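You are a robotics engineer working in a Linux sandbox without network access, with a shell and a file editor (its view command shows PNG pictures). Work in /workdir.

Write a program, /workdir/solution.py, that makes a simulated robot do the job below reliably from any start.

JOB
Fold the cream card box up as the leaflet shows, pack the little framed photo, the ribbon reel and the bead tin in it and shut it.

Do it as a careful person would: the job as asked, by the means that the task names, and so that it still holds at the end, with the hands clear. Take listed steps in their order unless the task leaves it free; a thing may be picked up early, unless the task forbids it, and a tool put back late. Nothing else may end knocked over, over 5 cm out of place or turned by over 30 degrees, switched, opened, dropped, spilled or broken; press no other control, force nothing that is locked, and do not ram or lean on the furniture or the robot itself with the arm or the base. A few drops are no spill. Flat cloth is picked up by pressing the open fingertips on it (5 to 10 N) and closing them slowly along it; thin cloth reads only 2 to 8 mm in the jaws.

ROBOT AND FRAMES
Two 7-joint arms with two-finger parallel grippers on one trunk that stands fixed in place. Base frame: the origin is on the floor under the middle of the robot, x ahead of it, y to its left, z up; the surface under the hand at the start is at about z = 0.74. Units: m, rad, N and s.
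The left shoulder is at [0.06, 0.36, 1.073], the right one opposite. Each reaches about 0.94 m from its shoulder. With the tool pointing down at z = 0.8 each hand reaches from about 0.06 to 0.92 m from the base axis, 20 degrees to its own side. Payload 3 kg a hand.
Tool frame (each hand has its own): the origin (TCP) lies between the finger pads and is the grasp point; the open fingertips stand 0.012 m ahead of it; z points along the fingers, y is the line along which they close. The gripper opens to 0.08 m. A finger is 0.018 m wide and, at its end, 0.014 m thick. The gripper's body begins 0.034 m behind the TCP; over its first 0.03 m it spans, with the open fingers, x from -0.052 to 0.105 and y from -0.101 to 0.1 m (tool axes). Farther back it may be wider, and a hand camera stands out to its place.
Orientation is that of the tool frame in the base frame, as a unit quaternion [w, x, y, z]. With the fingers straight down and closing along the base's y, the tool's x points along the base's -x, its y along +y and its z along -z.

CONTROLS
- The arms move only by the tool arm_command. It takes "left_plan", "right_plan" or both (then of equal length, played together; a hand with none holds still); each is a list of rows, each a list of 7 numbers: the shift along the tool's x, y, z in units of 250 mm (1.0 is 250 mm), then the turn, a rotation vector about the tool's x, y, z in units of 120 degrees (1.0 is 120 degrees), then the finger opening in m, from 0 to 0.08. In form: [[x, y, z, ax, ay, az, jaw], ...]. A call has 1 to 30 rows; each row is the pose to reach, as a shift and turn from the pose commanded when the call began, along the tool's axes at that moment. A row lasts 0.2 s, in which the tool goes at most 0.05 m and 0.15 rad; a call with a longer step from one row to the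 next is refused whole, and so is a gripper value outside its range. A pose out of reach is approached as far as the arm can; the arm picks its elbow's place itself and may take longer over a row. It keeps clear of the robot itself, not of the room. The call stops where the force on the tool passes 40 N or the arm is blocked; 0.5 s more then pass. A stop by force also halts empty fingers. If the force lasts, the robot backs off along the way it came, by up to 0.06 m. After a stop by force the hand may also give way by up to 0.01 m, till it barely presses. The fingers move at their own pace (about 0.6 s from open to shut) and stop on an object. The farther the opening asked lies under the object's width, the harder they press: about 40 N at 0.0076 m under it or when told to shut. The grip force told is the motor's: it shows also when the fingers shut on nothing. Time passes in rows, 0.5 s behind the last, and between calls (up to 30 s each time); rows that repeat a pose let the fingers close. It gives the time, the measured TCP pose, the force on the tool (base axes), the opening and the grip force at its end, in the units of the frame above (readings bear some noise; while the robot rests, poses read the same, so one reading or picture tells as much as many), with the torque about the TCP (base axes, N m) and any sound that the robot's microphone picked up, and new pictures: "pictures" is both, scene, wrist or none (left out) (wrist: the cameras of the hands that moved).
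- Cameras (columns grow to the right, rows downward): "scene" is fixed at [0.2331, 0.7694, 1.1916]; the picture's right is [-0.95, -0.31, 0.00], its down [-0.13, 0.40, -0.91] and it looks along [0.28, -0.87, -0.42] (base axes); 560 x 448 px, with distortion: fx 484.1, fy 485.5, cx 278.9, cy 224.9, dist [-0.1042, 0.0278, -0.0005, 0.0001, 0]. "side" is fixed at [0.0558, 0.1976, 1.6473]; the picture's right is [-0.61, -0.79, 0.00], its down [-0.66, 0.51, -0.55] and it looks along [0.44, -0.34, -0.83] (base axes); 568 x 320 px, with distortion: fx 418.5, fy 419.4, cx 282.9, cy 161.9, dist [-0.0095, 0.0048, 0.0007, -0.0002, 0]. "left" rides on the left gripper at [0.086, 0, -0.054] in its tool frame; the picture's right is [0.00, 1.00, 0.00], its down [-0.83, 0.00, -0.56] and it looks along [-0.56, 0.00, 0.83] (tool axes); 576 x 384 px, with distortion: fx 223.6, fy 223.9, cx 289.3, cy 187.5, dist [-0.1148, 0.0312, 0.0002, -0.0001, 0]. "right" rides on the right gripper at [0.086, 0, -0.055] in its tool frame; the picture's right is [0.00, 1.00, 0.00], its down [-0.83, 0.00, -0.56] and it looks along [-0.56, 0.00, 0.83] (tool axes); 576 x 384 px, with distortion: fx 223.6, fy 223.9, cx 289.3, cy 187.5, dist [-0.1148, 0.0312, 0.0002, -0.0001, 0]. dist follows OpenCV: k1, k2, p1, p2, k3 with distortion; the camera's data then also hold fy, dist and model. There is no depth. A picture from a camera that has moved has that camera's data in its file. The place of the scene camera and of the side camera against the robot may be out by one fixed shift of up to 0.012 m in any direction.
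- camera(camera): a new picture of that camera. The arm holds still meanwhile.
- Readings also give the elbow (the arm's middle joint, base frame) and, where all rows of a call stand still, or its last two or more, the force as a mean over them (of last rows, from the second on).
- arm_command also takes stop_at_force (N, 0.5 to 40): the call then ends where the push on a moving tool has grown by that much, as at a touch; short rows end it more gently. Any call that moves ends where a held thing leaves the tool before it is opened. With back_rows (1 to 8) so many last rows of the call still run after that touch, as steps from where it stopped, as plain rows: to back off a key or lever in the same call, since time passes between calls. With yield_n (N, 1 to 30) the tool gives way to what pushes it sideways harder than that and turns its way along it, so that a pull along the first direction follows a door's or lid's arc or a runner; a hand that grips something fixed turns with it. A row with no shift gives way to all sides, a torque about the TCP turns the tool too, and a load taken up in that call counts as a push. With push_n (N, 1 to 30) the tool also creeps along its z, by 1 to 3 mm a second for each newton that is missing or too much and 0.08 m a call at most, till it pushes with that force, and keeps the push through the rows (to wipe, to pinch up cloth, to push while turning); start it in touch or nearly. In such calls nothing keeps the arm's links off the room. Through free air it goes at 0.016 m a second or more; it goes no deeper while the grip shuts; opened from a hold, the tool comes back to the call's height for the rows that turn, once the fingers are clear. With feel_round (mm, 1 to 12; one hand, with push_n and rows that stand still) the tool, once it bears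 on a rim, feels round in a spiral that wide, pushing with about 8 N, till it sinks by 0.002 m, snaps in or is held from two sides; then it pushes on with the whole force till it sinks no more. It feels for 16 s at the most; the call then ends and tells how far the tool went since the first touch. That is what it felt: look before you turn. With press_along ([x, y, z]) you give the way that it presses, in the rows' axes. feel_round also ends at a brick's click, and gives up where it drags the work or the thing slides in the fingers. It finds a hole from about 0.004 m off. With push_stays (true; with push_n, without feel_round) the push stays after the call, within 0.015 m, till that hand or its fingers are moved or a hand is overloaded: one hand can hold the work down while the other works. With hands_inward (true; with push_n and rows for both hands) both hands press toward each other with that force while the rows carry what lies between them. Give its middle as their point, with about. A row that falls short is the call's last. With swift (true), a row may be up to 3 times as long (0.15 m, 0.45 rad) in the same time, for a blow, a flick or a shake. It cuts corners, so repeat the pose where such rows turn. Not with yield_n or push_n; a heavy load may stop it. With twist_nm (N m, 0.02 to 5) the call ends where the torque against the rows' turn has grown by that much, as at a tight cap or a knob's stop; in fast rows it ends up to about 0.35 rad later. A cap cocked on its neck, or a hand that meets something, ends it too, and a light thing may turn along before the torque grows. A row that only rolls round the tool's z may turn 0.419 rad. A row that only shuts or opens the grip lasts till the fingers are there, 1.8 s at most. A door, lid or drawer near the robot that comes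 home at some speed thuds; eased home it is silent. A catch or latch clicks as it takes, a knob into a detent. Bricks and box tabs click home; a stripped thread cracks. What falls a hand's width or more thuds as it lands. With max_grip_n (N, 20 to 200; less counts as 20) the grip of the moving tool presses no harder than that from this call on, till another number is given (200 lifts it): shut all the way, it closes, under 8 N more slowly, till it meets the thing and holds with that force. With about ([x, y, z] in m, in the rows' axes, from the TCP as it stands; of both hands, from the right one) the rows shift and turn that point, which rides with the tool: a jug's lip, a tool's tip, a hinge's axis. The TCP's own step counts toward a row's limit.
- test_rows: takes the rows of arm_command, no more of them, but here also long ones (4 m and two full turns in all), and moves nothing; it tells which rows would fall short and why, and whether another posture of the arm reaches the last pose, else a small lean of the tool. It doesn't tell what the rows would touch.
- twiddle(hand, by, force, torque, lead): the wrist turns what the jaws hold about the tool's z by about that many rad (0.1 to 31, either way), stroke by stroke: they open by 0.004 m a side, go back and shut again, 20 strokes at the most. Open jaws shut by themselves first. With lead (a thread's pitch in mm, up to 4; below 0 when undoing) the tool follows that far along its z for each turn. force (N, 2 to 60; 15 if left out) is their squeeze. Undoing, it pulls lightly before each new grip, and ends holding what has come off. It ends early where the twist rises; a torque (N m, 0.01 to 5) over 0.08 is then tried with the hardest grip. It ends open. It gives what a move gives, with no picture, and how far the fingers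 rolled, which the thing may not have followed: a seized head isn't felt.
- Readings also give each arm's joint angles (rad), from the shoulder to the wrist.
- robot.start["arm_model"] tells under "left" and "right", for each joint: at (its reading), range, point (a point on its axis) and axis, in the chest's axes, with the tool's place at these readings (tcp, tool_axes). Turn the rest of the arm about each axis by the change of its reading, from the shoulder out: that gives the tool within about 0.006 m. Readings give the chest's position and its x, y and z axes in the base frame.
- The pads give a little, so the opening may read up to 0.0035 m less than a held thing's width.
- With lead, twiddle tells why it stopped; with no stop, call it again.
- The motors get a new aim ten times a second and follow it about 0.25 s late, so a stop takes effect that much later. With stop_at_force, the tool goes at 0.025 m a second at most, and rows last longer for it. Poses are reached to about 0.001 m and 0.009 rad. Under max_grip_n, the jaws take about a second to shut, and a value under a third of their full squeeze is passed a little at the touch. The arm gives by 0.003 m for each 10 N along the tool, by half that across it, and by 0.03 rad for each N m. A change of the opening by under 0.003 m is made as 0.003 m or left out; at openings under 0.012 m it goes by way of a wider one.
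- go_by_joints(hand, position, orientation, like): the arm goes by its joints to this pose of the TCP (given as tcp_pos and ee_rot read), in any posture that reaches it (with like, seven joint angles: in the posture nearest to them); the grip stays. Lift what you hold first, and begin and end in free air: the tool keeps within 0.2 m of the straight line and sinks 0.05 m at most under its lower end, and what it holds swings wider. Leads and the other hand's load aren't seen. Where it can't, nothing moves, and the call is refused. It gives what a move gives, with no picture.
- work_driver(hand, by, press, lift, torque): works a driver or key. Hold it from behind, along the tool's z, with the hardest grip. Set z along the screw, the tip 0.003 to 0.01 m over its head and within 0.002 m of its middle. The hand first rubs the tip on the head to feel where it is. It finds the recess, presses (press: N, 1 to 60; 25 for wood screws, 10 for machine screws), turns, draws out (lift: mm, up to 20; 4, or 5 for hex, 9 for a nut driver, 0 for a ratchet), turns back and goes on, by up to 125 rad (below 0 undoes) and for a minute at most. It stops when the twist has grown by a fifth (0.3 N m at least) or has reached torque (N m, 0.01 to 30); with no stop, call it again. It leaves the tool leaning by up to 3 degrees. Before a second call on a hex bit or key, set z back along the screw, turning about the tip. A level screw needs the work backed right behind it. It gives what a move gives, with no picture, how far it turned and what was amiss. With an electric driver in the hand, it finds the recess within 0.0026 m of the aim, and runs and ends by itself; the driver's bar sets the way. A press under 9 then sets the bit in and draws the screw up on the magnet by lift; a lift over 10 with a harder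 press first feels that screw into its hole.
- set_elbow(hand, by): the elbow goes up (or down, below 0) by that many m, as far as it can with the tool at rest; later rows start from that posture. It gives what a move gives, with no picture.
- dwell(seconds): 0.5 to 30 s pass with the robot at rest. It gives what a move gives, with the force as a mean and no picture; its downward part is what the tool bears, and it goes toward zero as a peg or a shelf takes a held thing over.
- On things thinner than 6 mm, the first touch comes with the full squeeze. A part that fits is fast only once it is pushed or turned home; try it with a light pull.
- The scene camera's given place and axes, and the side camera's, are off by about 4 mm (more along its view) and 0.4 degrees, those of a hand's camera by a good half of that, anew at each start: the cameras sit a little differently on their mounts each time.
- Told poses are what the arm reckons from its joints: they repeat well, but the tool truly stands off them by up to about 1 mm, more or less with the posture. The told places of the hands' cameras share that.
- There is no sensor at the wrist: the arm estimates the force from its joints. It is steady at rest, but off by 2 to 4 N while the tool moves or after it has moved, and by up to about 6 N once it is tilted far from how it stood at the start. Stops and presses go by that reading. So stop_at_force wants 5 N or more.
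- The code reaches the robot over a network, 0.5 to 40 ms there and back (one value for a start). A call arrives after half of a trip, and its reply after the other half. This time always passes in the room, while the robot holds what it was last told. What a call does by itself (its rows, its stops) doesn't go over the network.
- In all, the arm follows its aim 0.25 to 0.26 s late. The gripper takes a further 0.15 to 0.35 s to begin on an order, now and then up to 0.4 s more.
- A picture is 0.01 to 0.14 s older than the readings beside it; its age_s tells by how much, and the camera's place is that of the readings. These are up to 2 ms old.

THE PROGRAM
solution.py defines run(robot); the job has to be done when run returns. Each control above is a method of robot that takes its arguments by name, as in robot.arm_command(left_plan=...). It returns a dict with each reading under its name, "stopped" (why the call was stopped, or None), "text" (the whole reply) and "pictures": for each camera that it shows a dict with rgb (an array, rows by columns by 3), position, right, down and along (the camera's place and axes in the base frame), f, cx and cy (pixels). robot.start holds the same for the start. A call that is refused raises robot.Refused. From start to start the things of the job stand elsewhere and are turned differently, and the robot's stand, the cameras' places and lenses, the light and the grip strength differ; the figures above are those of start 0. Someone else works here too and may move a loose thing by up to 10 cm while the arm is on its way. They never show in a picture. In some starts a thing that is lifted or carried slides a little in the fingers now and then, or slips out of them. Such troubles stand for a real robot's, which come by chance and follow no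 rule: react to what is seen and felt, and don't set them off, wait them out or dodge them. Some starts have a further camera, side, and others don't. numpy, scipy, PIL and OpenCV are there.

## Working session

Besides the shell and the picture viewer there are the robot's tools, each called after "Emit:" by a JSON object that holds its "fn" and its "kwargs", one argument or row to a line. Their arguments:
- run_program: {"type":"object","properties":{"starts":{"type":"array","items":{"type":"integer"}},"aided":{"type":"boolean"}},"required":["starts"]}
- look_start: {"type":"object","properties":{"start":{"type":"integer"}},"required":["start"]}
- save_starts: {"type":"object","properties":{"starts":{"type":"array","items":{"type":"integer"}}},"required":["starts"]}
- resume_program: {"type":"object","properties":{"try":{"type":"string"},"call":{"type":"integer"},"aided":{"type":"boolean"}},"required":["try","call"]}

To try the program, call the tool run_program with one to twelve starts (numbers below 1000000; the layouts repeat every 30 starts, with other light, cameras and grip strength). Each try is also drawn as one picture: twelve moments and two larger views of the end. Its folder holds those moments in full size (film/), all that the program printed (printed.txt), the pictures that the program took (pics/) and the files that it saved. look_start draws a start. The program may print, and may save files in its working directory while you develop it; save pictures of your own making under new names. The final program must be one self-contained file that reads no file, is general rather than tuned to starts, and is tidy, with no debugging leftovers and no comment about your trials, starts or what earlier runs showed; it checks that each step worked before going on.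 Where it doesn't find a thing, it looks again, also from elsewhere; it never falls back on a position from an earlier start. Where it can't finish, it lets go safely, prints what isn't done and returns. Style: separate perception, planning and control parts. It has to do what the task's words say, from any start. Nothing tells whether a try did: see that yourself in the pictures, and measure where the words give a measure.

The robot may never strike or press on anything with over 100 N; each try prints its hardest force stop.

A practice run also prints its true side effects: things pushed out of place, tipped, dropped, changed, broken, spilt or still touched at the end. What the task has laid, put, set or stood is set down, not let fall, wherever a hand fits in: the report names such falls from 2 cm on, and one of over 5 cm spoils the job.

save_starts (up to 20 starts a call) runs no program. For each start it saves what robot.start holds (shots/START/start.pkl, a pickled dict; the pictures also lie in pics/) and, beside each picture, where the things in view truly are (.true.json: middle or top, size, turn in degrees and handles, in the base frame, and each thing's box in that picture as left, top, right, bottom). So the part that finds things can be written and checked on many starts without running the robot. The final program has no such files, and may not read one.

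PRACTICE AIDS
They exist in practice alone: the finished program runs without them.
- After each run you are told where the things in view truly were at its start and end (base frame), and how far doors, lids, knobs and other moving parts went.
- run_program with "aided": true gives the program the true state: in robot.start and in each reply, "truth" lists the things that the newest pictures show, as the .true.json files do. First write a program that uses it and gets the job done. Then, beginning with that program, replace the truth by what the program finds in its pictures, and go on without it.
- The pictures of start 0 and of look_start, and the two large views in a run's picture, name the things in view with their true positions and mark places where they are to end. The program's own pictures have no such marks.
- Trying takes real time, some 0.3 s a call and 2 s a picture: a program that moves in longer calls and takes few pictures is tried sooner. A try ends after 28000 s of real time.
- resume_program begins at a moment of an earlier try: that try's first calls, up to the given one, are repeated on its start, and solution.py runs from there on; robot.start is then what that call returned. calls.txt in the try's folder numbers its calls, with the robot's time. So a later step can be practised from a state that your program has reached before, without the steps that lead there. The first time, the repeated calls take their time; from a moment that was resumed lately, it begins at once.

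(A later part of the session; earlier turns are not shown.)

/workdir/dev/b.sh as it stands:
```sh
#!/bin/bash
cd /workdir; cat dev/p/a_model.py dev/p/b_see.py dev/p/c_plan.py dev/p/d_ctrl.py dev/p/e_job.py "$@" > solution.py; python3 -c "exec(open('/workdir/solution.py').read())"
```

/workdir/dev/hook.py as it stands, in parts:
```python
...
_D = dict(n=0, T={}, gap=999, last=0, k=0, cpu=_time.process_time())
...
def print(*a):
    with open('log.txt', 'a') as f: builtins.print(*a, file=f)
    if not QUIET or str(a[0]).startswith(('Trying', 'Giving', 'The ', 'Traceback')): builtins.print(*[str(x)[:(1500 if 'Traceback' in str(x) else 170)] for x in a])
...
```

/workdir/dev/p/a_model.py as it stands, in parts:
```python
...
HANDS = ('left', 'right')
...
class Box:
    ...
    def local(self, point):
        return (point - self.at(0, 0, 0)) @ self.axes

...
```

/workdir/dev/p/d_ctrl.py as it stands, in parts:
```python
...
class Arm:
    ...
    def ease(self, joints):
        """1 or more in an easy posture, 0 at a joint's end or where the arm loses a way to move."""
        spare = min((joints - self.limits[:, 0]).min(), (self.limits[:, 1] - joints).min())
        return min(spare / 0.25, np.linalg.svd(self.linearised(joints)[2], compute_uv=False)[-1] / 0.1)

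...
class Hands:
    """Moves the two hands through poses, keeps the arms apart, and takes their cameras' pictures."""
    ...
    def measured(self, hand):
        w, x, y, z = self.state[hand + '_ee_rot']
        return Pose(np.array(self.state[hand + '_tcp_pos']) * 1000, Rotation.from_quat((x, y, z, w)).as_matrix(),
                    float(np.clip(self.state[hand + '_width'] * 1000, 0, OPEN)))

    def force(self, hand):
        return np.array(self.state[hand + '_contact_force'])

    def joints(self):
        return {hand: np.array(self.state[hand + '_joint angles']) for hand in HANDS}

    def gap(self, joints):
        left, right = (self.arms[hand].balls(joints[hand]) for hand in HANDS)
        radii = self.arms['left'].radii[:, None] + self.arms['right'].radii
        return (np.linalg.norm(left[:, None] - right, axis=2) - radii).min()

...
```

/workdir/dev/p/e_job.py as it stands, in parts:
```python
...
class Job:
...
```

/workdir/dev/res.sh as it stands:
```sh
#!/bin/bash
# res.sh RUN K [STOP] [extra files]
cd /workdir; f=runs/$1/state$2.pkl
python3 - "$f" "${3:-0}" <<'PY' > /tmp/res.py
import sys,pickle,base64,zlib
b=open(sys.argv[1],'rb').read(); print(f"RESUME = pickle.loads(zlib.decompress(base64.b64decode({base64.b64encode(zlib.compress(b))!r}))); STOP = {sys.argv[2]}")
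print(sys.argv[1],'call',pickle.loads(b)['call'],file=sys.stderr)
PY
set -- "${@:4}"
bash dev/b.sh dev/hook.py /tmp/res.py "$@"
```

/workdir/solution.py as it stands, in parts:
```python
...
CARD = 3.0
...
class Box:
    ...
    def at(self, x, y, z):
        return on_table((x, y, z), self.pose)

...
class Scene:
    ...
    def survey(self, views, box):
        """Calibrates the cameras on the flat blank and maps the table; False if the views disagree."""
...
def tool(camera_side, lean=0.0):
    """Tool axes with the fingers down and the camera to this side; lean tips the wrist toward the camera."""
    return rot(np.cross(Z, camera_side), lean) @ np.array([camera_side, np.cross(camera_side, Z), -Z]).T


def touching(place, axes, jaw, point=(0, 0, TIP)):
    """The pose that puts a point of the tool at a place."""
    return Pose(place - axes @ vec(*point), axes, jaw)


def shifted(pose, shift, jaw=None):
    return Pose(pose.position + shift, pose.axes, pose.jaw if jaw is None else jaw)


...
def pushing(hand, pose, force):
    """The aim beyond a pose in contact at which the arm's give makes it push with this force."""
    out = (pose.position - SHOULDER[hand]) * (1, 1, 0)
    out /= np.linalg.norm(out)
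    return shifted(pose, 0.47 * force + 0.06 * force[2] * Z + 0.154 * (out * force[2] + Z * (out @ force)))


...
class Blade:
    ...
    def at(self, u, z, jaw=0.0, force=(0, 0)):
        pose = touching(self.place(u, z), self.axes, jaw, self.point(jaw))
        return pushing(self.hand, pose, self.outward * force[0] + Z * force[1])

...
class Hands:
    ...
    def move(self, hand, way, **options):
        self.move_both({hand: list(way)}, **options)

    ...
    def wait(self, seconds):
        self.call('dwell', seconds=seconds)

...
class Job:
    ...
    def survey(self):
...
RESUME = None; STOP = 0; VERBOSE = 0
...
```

Emit:
{"fn": "resume_program", "kwargs": {
  "try": "089_start42",
  "call": 443,
  "aided": true
}}

```text
start 42: the program ran to its end; ended at 935 s after 34 calls; force stops 0; side effects: none; picture: runs/092_start42/film.png
truly, at the start (base frame, m): cream card box middle [0.61, 0.067, 0.741], turned -158.0 degrees; little framed photo middle [0.718, 0.311, 0.748], turned -87.0 degrees; cream card box inside top [0.611, 0.065, 0.743], turned -158.0 degrees; ribbon reel middle [0.566, 0.34, 0.749], turned -103.0 degrees; bead tin middle [0.649, -0.274, 0.749], turned -71.0 degrees; cream card box inner wall middle [0.553, 0.206, 0.741], turned to 0.0 degrees (shut 90.0, open 0.0); cream card box right lid wing middle [0.593, -0.153, 0.741], turned to 0.0 degrees (shut 90.0, open 0.0); cream card box lid flap middle [0.718, -0.195, 0.741], turned to 0.0 degrees (shut 90.0, open 0.0); cream card box lid middle [0.684, -0.112, 0.741], turned to 0.0 degrees (shut 90.0, open 0.0); cream card box wall top middle [0.562, 0.182, 0.741], turned to -0.0 degrees (shut 90.0, open 0.0); cream card box left front ear middle [0.672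, 0.202, 0.741], turned to -0.0 degrees (shut 90.0, open 0.0); cream card box front wall middle [0.572, 0.158, 0.741], turned to -0.0 degrees (shut 90.0, open 0.0); cream card box right back ear middle [0.547, -0.066, 0.741], turned to 0.0 degrees (shut 90.0, open 0.0); cream card box back wall middle [0.648, -0.025, 0.741], turned to -0.0 degrees (shut 90.0, open 0.0); cream card box left lid wing middle [0.776, -0.077, 0.741], turned to 0.0 degrees (shut 90.0, open 0.0); cream card box right front ear middle [0.47, 0.119, 0.741], turned to -0.0 degrees (shut 90.0, open 0.0)
truly, at the end (base frame, m): cream card box middle [0.545, 0.069, 0.741], turned -180.0 degrees; little framed photo middle [0.576, 0.085, 0.751], turned -180.0 degrees; cream card box inside top [0.545, 0.067, 0.743], turned -180.0 degrees; ribbon reel middle [0.521, 0.034, 0.752], turned -134.0 degrees; bead tin middle [0.509, 0.096, 0.752], turned -90.0 degrees; cream card box wall top middle [0.545, 0.142, 0.786], turned to 94.7 degrees (shut 90.0, open 0.0); cream card box front wall middle [0.545, 0.146, 0.764], turned to 89.4 degrees (shut 90.0, open 0.0); cream card box inner wall middle [0.545, 0.139, 0.764], turned to 84.4 degrees (shut 90.0, open 0.0); cream card box lid flap middle [0.545, 0.134, 0.765], turned to 85.5 degrees (shut 90.0, open 0.0); cream card box back wall middle [0.546, -0.009, 0.764], turned to 87.3 degrees (shut 90.0, open 0.0); cream card box right back ear middle [0.485, -0.005, 0.764], turned to 89.4 degrees (shut 90.0, open 0.0); cream card box left back ear middle [0.607, -0.004, 0.764], turned to 89.4 degrees (shut 90.0, open 0.0); cream card box lid middle [0.545, 0.062, 0.785], turned to 94.1 degrees (shut 90.0, open 0.0); cream card box right lid wing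 middle [0.464, 0.064, 0.768], turned to 92.9 degrees (shut 90.0, open 0.0); cream card box left lid wing middle [0.626, 0.065, 0.768], turned to 94.0 degrees (shut 90.0, open 0.0); cream card box right side middle [0.459, 0.068, 0.764], turned to 89.7 degrees (shut 90.0, open 0.0)
truly, parts that move: cream card box inner wall turns from 90 (shut) to 0 (open) degrees: 0 at the start, 0 to 91.6 on the way, 84.4 at the end; cream card box right lid wing turns from 90 (shut) to 0 (open) degrees: 0 at the start, 0 to 93.4 on the way, 92.9 at the end; cream card box lid flap turns from 90 (shut) to 0 (open) degrees: 0 at the start, 0 to 98 on the way, 85.5 at the end; cream card box lid turns from 90 (shut) to 0 (open) degrees: 0 at the start, -0.8 to 94.1 on the way, 94.1 at the end; cream card box wall top turns from 90 (shut) to 0 (open) degrees: -0 at the start, -0 to 94.7 on the way, 94.7 at the end; cream card box left front ear turns from 90 (shut) to 0 (open) degrees: -0 at the start, -0 to -0 on the way, -0 at the end; cream card box front wall turns from 90 (shut) to 0 (open) degrees: -0 at the start, -0 to 89.4 on the way, 89.4 at the end; cream card box right back ear turns from 90 (shut) to 0 (open) degrees: 0 at the start, 0 to 92.7 on the way, 89.4 at the end
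447 arm l [  -0.1 -143.   101.1] F[-0.4  0.2  1. ] j0 box[-0.2  0.5] lid flap=88 wall top=95 lid=80 back wall=86
449 arm l [  -0.2 -143.3  101.1] F[ 1.  -0.   1.4] j0 r [-0.3 59.  65. ] F[ 0.5 -1.1 -2.7] j80 box[-0.2  0.5] back wall=86 lid=80 lid flap=88 wall top=95
450 arm l [  -0.1 -143.3  101.1] F[0.8 0.7 1. ] j0 r [-0.1 46.  62.9] F[ 0.5 -0.1 -1.1] j80 box[-0.2 -3.5] lid=80 back wall=86 lid flap=88 wall top=95
451 arm l [  0.1 -99.   82.5] F[ 0.3 -0.4  0.4] j0 r [-0.  46.2 62.8] F[ 1.4 -0.5 -1.1] j80 box[-0.2 -3.5] lid flap=88 lid=80 wall top=95 back wall=86
452 arm l [ -0.7 -77.9  66.6] F[ 0.4 -3.6  1.1] j0 r [-0.  47.  62.5] F[ 0.7  2.9 -0.4] j80 box[-1.2 -1.5] lid flap=96 wall top=95 lid=80 back wall=86
453 arm l [ -0.7 -78.3  64.8] F[ 0.7 -4.2  1.7] j0 r [-0.4 44.4 58.5] F[ 0.8  3.5 -2.2] j80 box[-1.2 -0.5] wall top=95 lid flap=91 lid=86 back wall=86
454 arm l [   0.8 -183.    97.2] F[ 0.4 -0.4  0.9] j0 r [-0.2 43.  58.7] F[ 0.6 -0.7 -1.2] j80 box[-1.2 -2.5] lid=86 back wall=86 lid flap=91 wall top=95
455 arm l [   0.6 -182.7   97.2] F[ 0.2 -0.2  1.1] j0 r [-0.7 40.4 53. ] F[ 2.6 -1.   1.4] j80 box[-1.2 -2.5] lid=94 back wall=87 lid flap=86 wall top=95
456 dwe l [   0.7 -182.8   97.2] F[ 0.2 -0.2  1.2] j0 r [-0.5 40.1 53. ] F[ 1.7 -1.6  0. ] j80 box[-1.2 -2.5] lid=94 back wall=87 lid flap=86 wall top=95
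457 arm l [   0.6 -182.7   97.1] F[ 0.2 -0.2  1.2] j0 r [ -0.3  52.6 103.1] F[ 0.9 -1.2 -1. ] j80 box[-1.2 -2.5] lid=94 back wall=87 wall top=95
458 arm l [   0.4 -182.7   96.9] F[ 1.  -0.5  0.8] j0 box[-1.2 -2.5] lid=94 back wall=87 wall top=95 lid flap=86
460 arm l [   0.5 -182.8   97. ] F[ 1.  -0.2  1.3] j0 box[-1.2 -2.5] wall top=95 lid flap=86 lid=94 back wall=87
The box is folded, packed and shut.
```

```bash
cd /workdir; for s in 41 59 50 43; do echo == $s; grep -n -B2 -A3 "passed its limit" runs/089_start$s/log.txt | cut -c1-200; done; cat > /tmp/t5.py <<'E'
_c5 = Hands.call
_J = {}
_jinit = Job.__init__
def _hj(self, r): _jinit(self, r); _J['job'] = self
Job.__init__ = _hj
def _h5(self, control, **a):
    r = _c5(self, control, **a)
    job = _J.get('job')
    if control != 'camera' and job and job.scene.box is not None:
        b = job.scene.box; s = f"{_D['n']} {control[:3]}"
        for h in HANDS:
            if h + '_plan' in a or a.get('hand') == h:
                m = self.measured(h)
                s += f" {h[0]} n{len(a.get(h + '_plan', []))} {b.local(m.position)} F{self.force(h) @ b.axes} M{np.array(self.state[h+'_moment']).round(2).tolist()} j{m.jaw:.0f} q{self.joints()[h].round(2).tolist()} ease {self.arms[h].ease(self.joints()[h]):.2f} gap {self.gap(self.joints()):.0f}"
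        builtins.print(s)
        if r['stopped']:
            builtins.print(r['text'][:1500]); builtins.print(np.array(a.get('left_plan')).round(4).tolist())
            for c in ('scene', 'left', 'right'): self.robot.camera(camera=c)
            raise SystemExit
    return r
Hands.call = _h5
E
bash dev/res.sh 089_start41 3 4 /tmp/t5.py
```

```text
== 41
7-[83 t=173 cpu=29] inspect (346, 0.94) box=[406.2  60.9 181.4] err=[-0.8 -0.1  0.4] Ls=87 LFe=-12/-13 LBe=-12/-13 GAP 11
8-== 3 fold the near back ear (call 81)
9:   ! 86 stopped in row 4 (left hand): the force on the tool passed its limit at 40 N (the readings are from after the stop); the commanded pose is now the measured one
10-   TROUBLE at 86 ['attempt:1609', 'fold_ear:1424', 'hold_down:1375', 'move:1070', 'move_both:1066']
11:Trying to fold the near back ear: stopped in row 4 (left hand): the force on the tool passed its limit at 40 N (the readings are from after the stop); the commanded pose is now the measured one.
12-[92 t=188 cpu=31] inspect (346, 0.94) box=[406.   60.8 181.4] err=[-1.  -0.2  0.4]
13:   ! 95 stopped in row 5 (left hand): the force on the tool passed its limit at 40 N (the readings are from after the stop); the commanded pose is now the measured one
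14-   TROUBLE at 95 ['attempt:1609', 'fold_ear:1424', 'hold_down:1375', 'move:1070', 'move_both:1066']
15:Trying to fold the near back ear: stopped in row 5 (left hand): the force on the tool passed its limit at 40 N (the readings are from after the stop); the commanded pose is now the measured one.
16-[101 t=202 cpu=32] inspect (351, 0.96) box=[405.9  60.8 181.4] err=[-1.1  0.8  0.4]
17-[120 t=244 cpu=38] inspect (327, 0.92) box=[406.2  60.4 181.4] err=[-0.8  0.4  0.4] Rs=84 RBe=92
18-== 4 fold the far back ear (call 118)
== 59
9-[119 t=232 cpu=35] inspect (346, 0.92) box=[506.1  59.8 181.1] err=[-0.9 -0.2  0.1] Ls=87 LFe=-12/-13 LBe=-12 GAP 11
10-== 3 fold the near back ear (call 117)
11:   ! 122 stopped in row 4 (left hand): the force on the tool passed its limit at 40 N (the readings are from after the stop); the commanded pose is now the measured one
12-   TROUBLE at 122 ['attempt:1609', 'fold_ear:1424', 'hold_down:1375', 'move:1070', 'move_both:1066']
13:Trying to fold the near back ear: stopped in row 4 (left hand): the force on the tool passed its limit at 40 N (the readings are from after the stop); the commanded pose is now the measured one.
14-[127 t=246 cpu=37] inspect (345, 0.91) box=[506.1  59.8 181.1] err=[-0.9 -0.2  0.1]
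15-[146 t=285 cpu=41] inspect (336, 0.9) box=[506.1  59.7 181.1] err=[-0.9 -0.3  0.1] Rs=83 RBe=92
16-== 4 fold the far back ear (call 144)
== 50
19-[216 t=426 cpu=57] inspect (319, 0.96) box=[452.5  19.  182.5] err=[-0.5 -0.   0.5] Rs=87 Ls=86
20-== 8 roll and lock the front wall (call 214)
21:   ! 226 stopped in row 5 (left hand): the force on the tool passed its limit at 40 N (the readings are from after the stop); the commanded pose is now the measured one
22-   TROUBLE at 226 ['attempt:1609', 'roll_front:1457', 'lift_edge:1392', 'move:1070', 'move_both:1066']
23:Trying to roll and lock the front wall: stopped in row 5 (left hand): the force on the tool passed its limit at 40 N (the readings are from after the stop); the commanded pose is now the measured o
24-[234 t=464 cpu=62] inspect (320, 0.96) box=[452.5  15.9 182.5] err=[-0.5  0.9  0.5]
25-   ! 252 stopped in row 25 (left hand): the held thing left the tool; the commanded pose is now the measured one
26-   ! 259 heard: click, click
== 43
21-[197 t=424 cpu=76] inspect (203, 0.84) box=[580.2 -40.2  -1. ] err=[ 0.2 -0.2  0. ] RFe=91/92
22-== 7 true the sides (call 195)
23:   ! 213 stopped in row 2 (left hand): the force on the tool passed its limit at 40 N (the readings are from after the stop); the commanded pose is now the measured one
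24-   TROUBLE at 213 ['inspect:1246', 'watch:1192', 'travel:1171', 'move:1070', 'move_both:1066']
25:Trying to look at the box: stopped in row 2 (left hand): the force on the tool passed its limit at 40 N (the readings are from after the stop); the commanded pose is now the measured one.
26-[218 t=460 cpu=80] inspect (218, 0.87) box=[584.4 -38.7   0. ] err=[0.4 0.3 0. ] Rs=87 Ls=86
27-== 8 roll and lock the front wall (call 216)
28-   ! 236 stopped in row 18 (right hand): the held thing left the tool; the commanded pose is now the measured oneruns/089_start41/state3.pkl call 81
```

Emit:
{"fn": "resume_program", "kwargs": {
  "try": "089_start41",
  "call": 81,
  "aided": true
}}

```text
start 41: the program ran to its end; ended at 213 s after 19 calls; force stops 0; side effects: none; picture: runs/093_start41/film.png
truly, at the start (base frame, m): cream card box middle [0.474, 0.035, 0.741], turned -170.0 degrees; little framed photo middle [0.576, 0.297, 0.748], turned -83.0 degrees; cream card box inside top [0.474, 0.033, 0.743], turned -170.0 degrees; ribbon reel middle [0.399, 0.306, 0.749], turned -79.0 degrees; bead tin middle [0.478, -0.336, 0.749], turned -67.0 degrees; cream card box left lid wing middle [0.605, -0.141, 0.741], turned to 0.0 degrees (shut 90.0, open 0.0); cream card box left back ear middle [0.598, -0.044, 0.741], turned to 0.0 degrees (shut 90.0, open 0.0); cream card box lid middle [0.507, -0.155, 0.741], turned to 0.0 degrees (shut 90.0, open 0.0); cream card box back wall middle [0.491, -0.063, 0.741], turned to -0.0 degrees (shut 90.0, open 0.0); gift box leaflet middle [0.803, -0.064, 0.873], turned -77.0 degrees; cream card box lid flap middle [0.522, -0.244, 0.741], turned to 0.0 degrees (shut 90.0, open 0.0); cream card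 box left side middle [0.582, 0.054, 0.741], turned to 0.0 degrees (shut 90.0, open 0.0); cream card box right lid wing middle [0.41, -0.175, 0.741], turned to 0.0 degrees (shut 90.0, open 0.0); cream card box right back ear middle [0.383, -0.081, 0.741], turned to 0.0 degrees (shut 90.0, open 0.0); cream card box inner wall middle [0.448, 0.183, 0.741], turned to 0.0 degrees (shut 90.0, open 0.0); cream card box wall top middle [0.453, 0.158, 0.741], turned to -0.0 degrees (shut 90.0, open 0.0)
truly, at the end (base frame, m): cream card box middle [0.407, 0.061, 0.742], turned -179.0 degrees; little framed photo middle [0.576, 0.297, 0.748], turned -83.0 degrees; cream card box inside top [0.407, 0.059, 0.743], turned -179.0 degrees; ribbon reel middle [0.399, 0.306, 0.749], turned -79.0 degrees; bead tin middle [0.478, -0.336, 0.749], turned -67.0 degrees; cream card box lid middle [0.411, -0.132, 0.741], turned to 0.0 degrees (shut 90.0, open 0.0); cream card box inner wall middle [0.403, 0.211, 0.741], turned to 0.1 degrees (shut 90.0, open 0.0); cream card box wall top middle [0.404, 0.186, 0.742], turned to -0.1 degrees (shut 90.0, open 0.0); cream card box front wall middle [0.404, 0.16, 0.742], turned to -0.0 degrees (shut 90.0, open 0.0); cream card box left front ear middle [0.499, 0.164, 0.764], turned to -13.3 degrees (shut 90.0, open 0.0); cream card box right front ear middle [0.309, 0.16, 0.763], turned to -11.9 degrees (shut 90.0, open 0.0); cream card box lid flap middle [0.413, -0.222, 0.742], turned to 0.0 degrees (shut 90.0, open 0.0); cream card box left lid wing middle [0.51, -0.133, 0.742], turned to 0.2 degrees (shut 90.0, open 0.0); cream card box right lid wing middle [0.312, -0.137, 0.742], turned to 0.2 degrees (shut 90.0, open 0.0); cream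 card box back wall middle [0.409, -0.039, 0.742], turned to 0.0 degrees (shut 90.0, open 0.0); cream card box left back ear middle [0.502, -0.035, 0.764], turned to -13.4 degrees (shut 90.0, open 0.0)
truly, parts that move: cream card box left lid wing turns from 90 (shut) to 0 (open) degrees: 0 at the start, 0 to 0.2 on the way, 0.2 at the end; cream card box left back ear turns from 90 (shut) to 0 (open) degrees: 0 at the start, -29.2 to 0.1 on the way, -13.4 at the end; cream card box lid turns from 90 (shut) to 0 (open) degrees: 0 at the start, 0 to 0.2 on the way, 0 at the end; cream card box back wall turns from 90 (shut) to 0 (open) degrees: -0 at the start, -0.3 to -0 on the way, 0 at the end; cream card box lid flap turns from 90 (shut) to 0 (open) degrees: 0 at the start, 0 to 0 on the way, 0 at the end; cream card box left side turns from 90 (shut) to 0 (open) degrees: 0 at the start, 0 to 147 on the way, 86.8 at the end; cream card box right lid wing turns from 90 (shut) to 0 (open) degrees: 0 at the start, 0 to 0.2 on the way, 0.2 at the end; cream card box right back ear turns from 90 (shut) to 0 (open) degrees: 0 at the start, -27.1 to 157 on the way, 93.1 at the end
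82 go_ l n0 [   0.3 -150.3  134.9] F[-0.5 -0.6  0.8] M[0.01, 0.14, -0.01] j80 q[-1.39, 0.69, 1.62, 2.72, -1.08, 0.81, -0.39] ease 1.10 gap 252
83 arm l n9 [  -0.2 -150.1   21.3] F[-0.7 -0.3 -0.8] M[-0.02, 0.16, 0.08] j60 q[-0.91, 0.75, 1.02, 2.61, -1.46, 0.62, -0.15] ease 1.28 gap 251
84 arm l n5 [  -0.3 -150.    14.9] F[-1.6 -1.9 15.9] M[-0.08, 0.15, 0.07] j60 q[-0.89, 0.76, 0.99, 2.6, -1.48, 0.62, -0.14] ease 1.32 gap 251
85 arm l n2 [  -0.3 -150.    15. ] F[ 0.2  0.1 13.1] M[-0.08, 0.12, 0.07] j60 q[-0.89, 0.76, 0.99, 2.6, -1.48, 0.62, -0.14] ease 1.32 gap 251
87 go_ r n0 [120.8 112.5 135. ] F[-0.8  0.1  2.5] M[-0.01, 0.28, -0.02] j80 q[-0.81, 1.13, 1.61, 2.72, -1.53, 1.23, 1.83] ease 0.98 gap 157
88 arm r n9 [120.6 111.7  18.2] F[ 1.6 -2.1  2.6] M[-0.26, 0.01, 0.08] j0 q[-0.6, 1.17, 1.2, 2.63, -1.87, 1.11, 1.97] ease 0.43 gap 137
89 arm r n23 [47.9 65.5 22.3] F[ 0.2 -0.3  0.1] M[-0.2, 0.04, 0.06] j0 q[-0.52, 1.17, 1.15, 2.36, -1.52, 0.89, -0.36] ease 2.08 gap 103
90 arm r n6 [59.9 47.1 19.6] F[-0.8  0.6  1.6] M[0.03, -0.02, 0.17] j0 q[-0.44, 1.19, 1.16, 2.32, -1.49, 0.96, -0.7] ease 2.14 gap 59
91 dwe
92 arm r n9 [ 63.1 105.4 145.8] F[ 2.7  0.2 -0.3] M[-0.1, -0.14, -0.06] j0 q[-0.82, 1.05, 1.54, 2.54, -1.21, 1.08, -0.86] ease 1.77 gap 125
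93 go_ r n0 [  0.6 200.4 200.2] F[ 3.  -2.5  0.3] M[-0.35, -0.05, 0.09] j0 q[-1.28, 0.68, 1.8, 2.6, -0.86, 0.93, -0.42] ease 1.29 gap 250
94 arm r n3 [ -0.1 199.6 200. ] F[ 2.7 -1.2  0.9] M[-0.11, -0.19, 0.05] j80 q[-1.28, 0.67, 1.8, 2.59, -0.86, 0.93, -0.4] ease 1.28 gap 249
95 arm l n3 [   0.9 -150.9   28.7] F[ 0.3 -0.9  0.3] M[-0.14, 0.09, -0.07] j60 q[-0.94, 0.73, 1.05, 2.62, -1.44, 0.62, -0.17] ease 1.25 gap 250
96 arm l n3 [   1.4 -150.   134.9] F[ 0.2 -0.5 -1. ] M[0.02, 0.09, -0.07] j60 q[-1.4, 0.65, 1.63, 2.73, -1.04, 0.77, -0.42] ease 1.04 gap 248
97 go_ l n0 [   0.1 -169.9  200.3] F[-0.5  0.3 -0.3] M[0.14, 0.07, -0.11] j60 q[-1.78, 0.63, 2.04, 2.76, -0.76, 0.86, -0.63] ease 1.12 gap 261
98 arm l n3 [   0.1 -169.9  200.3] F[-0.2  0.1 -0.8] M[0.16, 0.05, -0.08] j80 q[-1.78, 0.63, 2.04, 2.76, -0.76, 0.86, -0.64] ease 1.12 gap 261
```

```bash
cd /workdir; cat > /tmp/x.py <<'E'
def run(robot):
    P = builtins.print
    P(robot.start.get('text', '')[:1200])
    robot.start.update(RESUME['start']); job = Job(robot); job.survey(); hands = job.hands; box = job.scene.box; st = job.stance
    for h in HANDS: hands.aim[h] = hands.measured(h)
    hand = 'left'
    contact = touching(box.at(0, -150, CARD), tool(-st.ey), 60)
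    for step in (3, 3, 3, 3, 3, 3, 3, 3, 1.5, 1.5, 1.5, 1.5, 1.5, 1.5, 5, 5, 5, 5):
        s = f'step {step}'
        try:
            hands.move(hand, [shifted(contact, Z * 18)], step=6); hands.move(hand, [shifted(contact, Z * 6)], trim=True)
            s += f' up {box.local(hands.measured(hand).position)}'
            hands.move(hand, [contact, pushing(hand, contact, -9 * Z)], step=step)
            s += f' dn {box.local(hands.measured(hand).position)} {hands.force(hand)}'
            hands.wait(0.5); s += f' {hands.force(hand)}'
        except Trouble as t:
            s += f' STOP {str(t)[:90]} {box.local(hands.measured(hand).position)} {hands.force(hand)}'
        P(s)
E
bash dev/res.sh 089_start41 3 4 /tmp/x.py; sed -n 1390,1393p runs/089_start50/solution.py
```

```text
        hands.move(hand, [blade.at(probe, over), blade.at(length + 4.5, over), blade.at(length + 4.5, 2)], step=12)
        height = 2.6 - blade.read(hands.measured(hand))[1]
        hands.move(hand, [blade.at(length + 4.5, height), blade.on_edge(0, 0, height), blade.on_edge(0, 6.6, height)], step=2)
        blade.felt[0] += np.clip(blade.read(hands.measured(hand))[0] - length + 1, -4, 4) * flatruns/089_start41/state3.pkl call 81
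```

Emit:
{"fn": "resume_program", "kwargs": {
  "try": "089_start41",
  "call": 86,
  "aided": true
}}

```text
start 41: the program ran to its end; ended at 266 s after 71 calls; force stops 2, the hardest at 40 N; side effects: gb box inner is still touched; picture: runs/094_start41/film.png
truly, at the start (base frame, m): cream card box middle [0.474, 0.035, 0.741], turned -170.0 degrees; little framed photo middle [0.576, 0.297, 0.748], turned -83.0 degrees; cream card box inside top [0.474, 0.033, 0.743], turned -170.0 degrees; ribbon reel middle [0.399, 0.306, 0.749], turned -79.0 degrees; bead tin middle [0.478, -0.336, 0.749], turned -67.0 degrees; cream card box left lid wing middle [0.605, -0.141, 0.741], turned to 0.0 degrees (shut 90.0, open 0.0); cream card box left back ear middle [0.598, -0.044, 0.741], turned to 0.0 degrees (shut 90.0, open 0.0); cream card box lid middle [0.507, -0.155, 0.741], turned to 0.0 degrees (shut 90.0, open 0.0); cream card box back wall middle [0.491, -0.063, 0.741], turned to -0.0 degrees (shut 90.0, open 0.0); gift box leaflet middle [0.803, -0.064, 0.873], turned -77.0 degrees; cream card box lid flap middle [0.522, -0.244, 0.741], turned to 0.0 degrees (shut 90.0, open 0.0); cream card box left side middle [0.582, 0.054, 0.741], turned to 0.0 degrees (shut 90.0, open 0.0); cream card box right lid wing middle [0.41, -0.175, 0.741], turned to 0.0 degrees (shut 90.0, open 0.0); cream card box right back ear middle [0.383, -0.081, 0.741], turned to 0.0 degrees (shut 90.0, open 0.0); cream card box inner wall middle [0.448, 0.183, 0.741], turned to 0.0 degrees (shut 90.0, open 0.0); cream card box wall top middle [0.453, 0.158, 0.741], turned to -0.0 degrees (shut 90.0, open 0.0)
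truly, at the end (base frame, m): cream card box middle [0.404, 0.061, 0.742], turned -178.0 degrees; little framed photo middle [0.576, 0.297, 0.748], turned -83.0 degrees; cream card box inside top [0.404, 0.059, 0.743], turned -178.0 degrees; ribbon reel middle [0.399, 0.306, 0.749], turned -79.0 degrees; bead tin middle [0.478, -0.336, 0.749], turned -67.0 degrees; cream card box inner wall middle [0.4, 0.212, 0.741], turned to 0.2 degrees (shut 90.0, open 0.0); cream card box wall top middle [0.4, 0.186, 0.741], turned to -0.1 degrees (shut 90.0, open 0.0); cream card box front wall middle [0.401, 0.16, 0.741], turned to -0.0 degrees (shut 90.0, open 0.0); cream card box left front ear middle [0.495, 0.165, 0.764], turned to -13.3 degrees (shut 90.0, open 0.0); cream card box right front ear middle [0.307, 0.16, 0.764], turned to -11.9 degrees (shut 90.0, open 0.0); cream card box left side middle [0.492, 0.064, 0.764], turned to 86.7 degrees (shut 90.0, open 0.0); cream card box right side middle [0.316, 0.059, 0.764], turned to 86.0 degrees (shut 90.0, open 0.0); cream card box lid middle [0.409, -0.132, 0.741], turned to 0.0 degrees (shut 90.0, open 0.0); cream card box lid flap middle [0.412, -0.222, 0.742], turned to 0.0 degrees (shut 90.0, open 0.0); cream card box left lid wing middle [0.508, -0.132, 0.742], turned to 0.2 degrees (shut 90.0, open 0.0); cream card box right lid wing middle [0.31, -0.138, 0.742], turned to 0.2 degrees (shut 90.0, open 0.0)
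truly, parts that move: cream card box left lid wing turns from 90 (shut) to 0 (open) degrees: 0 at the start, 0 to 0.2 on the way, 0.2 at the end; cream card box left back ear turns from 90 (shut) to 0 (open) degrees: 0 at the start, -13.4 to 0 on the way, -13.4 at the end; cream card box lid turns from 90 (shut) to 0 (open) degrees: 0 at the start, 0 to 0 on the way, 0 at the end; cream card box back wall turns from 90 (shut) to 0 (open) degrees: -0 at the start, -0 to -0 on the way, -0 at the end; cream card box lid flap turns from 90 (shut) to 0 (open) degrees: 0 at the start, 0 to 0 on the way, 0 at the end; cream card box left side turns from 90 (shut) to 0 (open) degrees: 0 at the start, 0 to 86.8 on the way, 86.7 at the end; cream card box right lid wing turns from 90 (shut) to 0 (open) degrees: 0 at the start, 0 to 0.2 on the way, 0.2 at the end; cream card box right back ear turns from 90 (shut) to 0 (open) degrees: 0 at the start, 0 to 0 on the way, 0 at the end
1, -1.485, 0.623, -0.138]
left_elbow: [0.2709, 0.5119, 1.27]
right_tcp_pos: [0.412, -0.1398, 0.9405]
right_ee_rot: [-0.001, 0.71, -0.704, 0.0]
right_contact_force: [-1.1, 0.6, 0.8]
right_moment: [-0.16, -0.1, -0.05]
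right_width: 0.08
right_grasp_force: 0.0
right_joint angles: [-1.283, 0.677, 1.798, 2.594, -0.859, 0.935, -0.401]
right_elbow: [0.189, -0.513, 1.331]
left joints allow a turn about the tool's z of: [3.491, -2.269]
chest position: [0.0002, 0.0001, 1.073]
chest axes: [[1.0, 0.0, -0.0001], [0.0, 1.0, 0.0], [0.0001, 0.0, 1.0]]
stops so far: 1, the hardest at 40 N
stopped in row 4 (left hand): the force on the tool passed its limit at 40 N (the readings are from after the stop); the commanded pose is now the measured one
step 3 up [   0.1 -149.3   21.1] dn [  -0.1 -150.5   14.9] [ 2.7  1.6 15.6] [ 2.9  1.5 15.2]
step 3 up [  -0.2 -149.5   21.3] dn [   0.3 -150.3   14.9] [ 0.9  0.4 15.8] [ 0.7  0.2 15.8]
step 3 up [   0.1 -149.6   20.9] dn [   0.2 -150.4   14.9] [ 2.6  1.9 15.8] [ 2.8  1.7 15.7]
step 3 up [   0.1 -150.1   21.1] dn [  -0.  -150.6   15. ] [ 0.4  5.5 17. ] [ 2.4  2.9 16.6]
step 3 up [  -0.2 -149.8   21.2] dn [  -0.3 -150.3   15. ] [ 2.1  2.3 16.1] [ 2.   2.3 16.4]
step 3 up [  -0.4 -149.8   20.7] dn [   0.5 -150.1   15. ] [ 0.6  2.5 14.5] [ 0.6  2.7 14.4]
step 3 up [  -0.5 -149.9   21.1] dn [   0.7 -150.1   15.1] [ 1.5  1.8 15.8] [ 1.6  1.9 15.5]
step 3 up [  -0.1 -149.5   20.7] dn [   0.3 -150.4   15. ] [ 2.9  2.5 15.5] [ 2.8  2.3 15.3]
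step 1.5 up [   0.1 -150.    21.6] dn [   0.7 -150.4   15. ] [ 0.2  1.6 15. ] [ 0.1  1.4 14.9]
step 1.5 up [  -0.2 -150.7   21.1] dn [   0.  -150.4   14.8] [ 2.9  1.9 16.9] [ 2.7  2.  16.8]
step 1.5 up [  -0.2 -150.2   20.3] dn [   0.3 -150.5   15.1] [ 2.4  1.7 16.6] [ 2.4  1.9 17. ]
step 1.5 up [   0.1 -150.1   21.4] dn [   0.3 -150.    15. ] [ 1.9  2.5 16.7] [ 2.   2.3 16.6]
step 1.5 up [  -0.1 -149.6   21.2] dn [   0.1 -149.9   15. ] [ 3.   1.7 16. ] [ 3.   1.7 15.8]
step 1.5 up [   0.  -149.6   20.9] dn [   0.2 -149.9   15. ] [ 1.1 -0.4 15.2] [ 0.9 -0.6 15.4]
step 5 up [  -0.5 -150.3   20.9] dn [   0.  -150.2   14.8] [ 2.6  2.6 15.6] [ 2.6  2.8 15.5]
step 5 up [  -0.3 -149.7   21.8] STOP stopped in row 3 (left hand): the force on the tool passed its limit at 40 N (the readings [   0.6 -149.8   15.4] [-0.4  0.4  0.6]
step 5 up [   0.3 -150.4   20.5] dn [  -0.2 -149.7   15.2] [ 2.4  3.  15.1] [ 2.6  2.6 15. ]
step 5 up [  -0.5 -149.    20.6] dn [   0.6 -150.4   15.1] [ 1.5  1.  15.9] [ 1.7  0.7 16. ]
```

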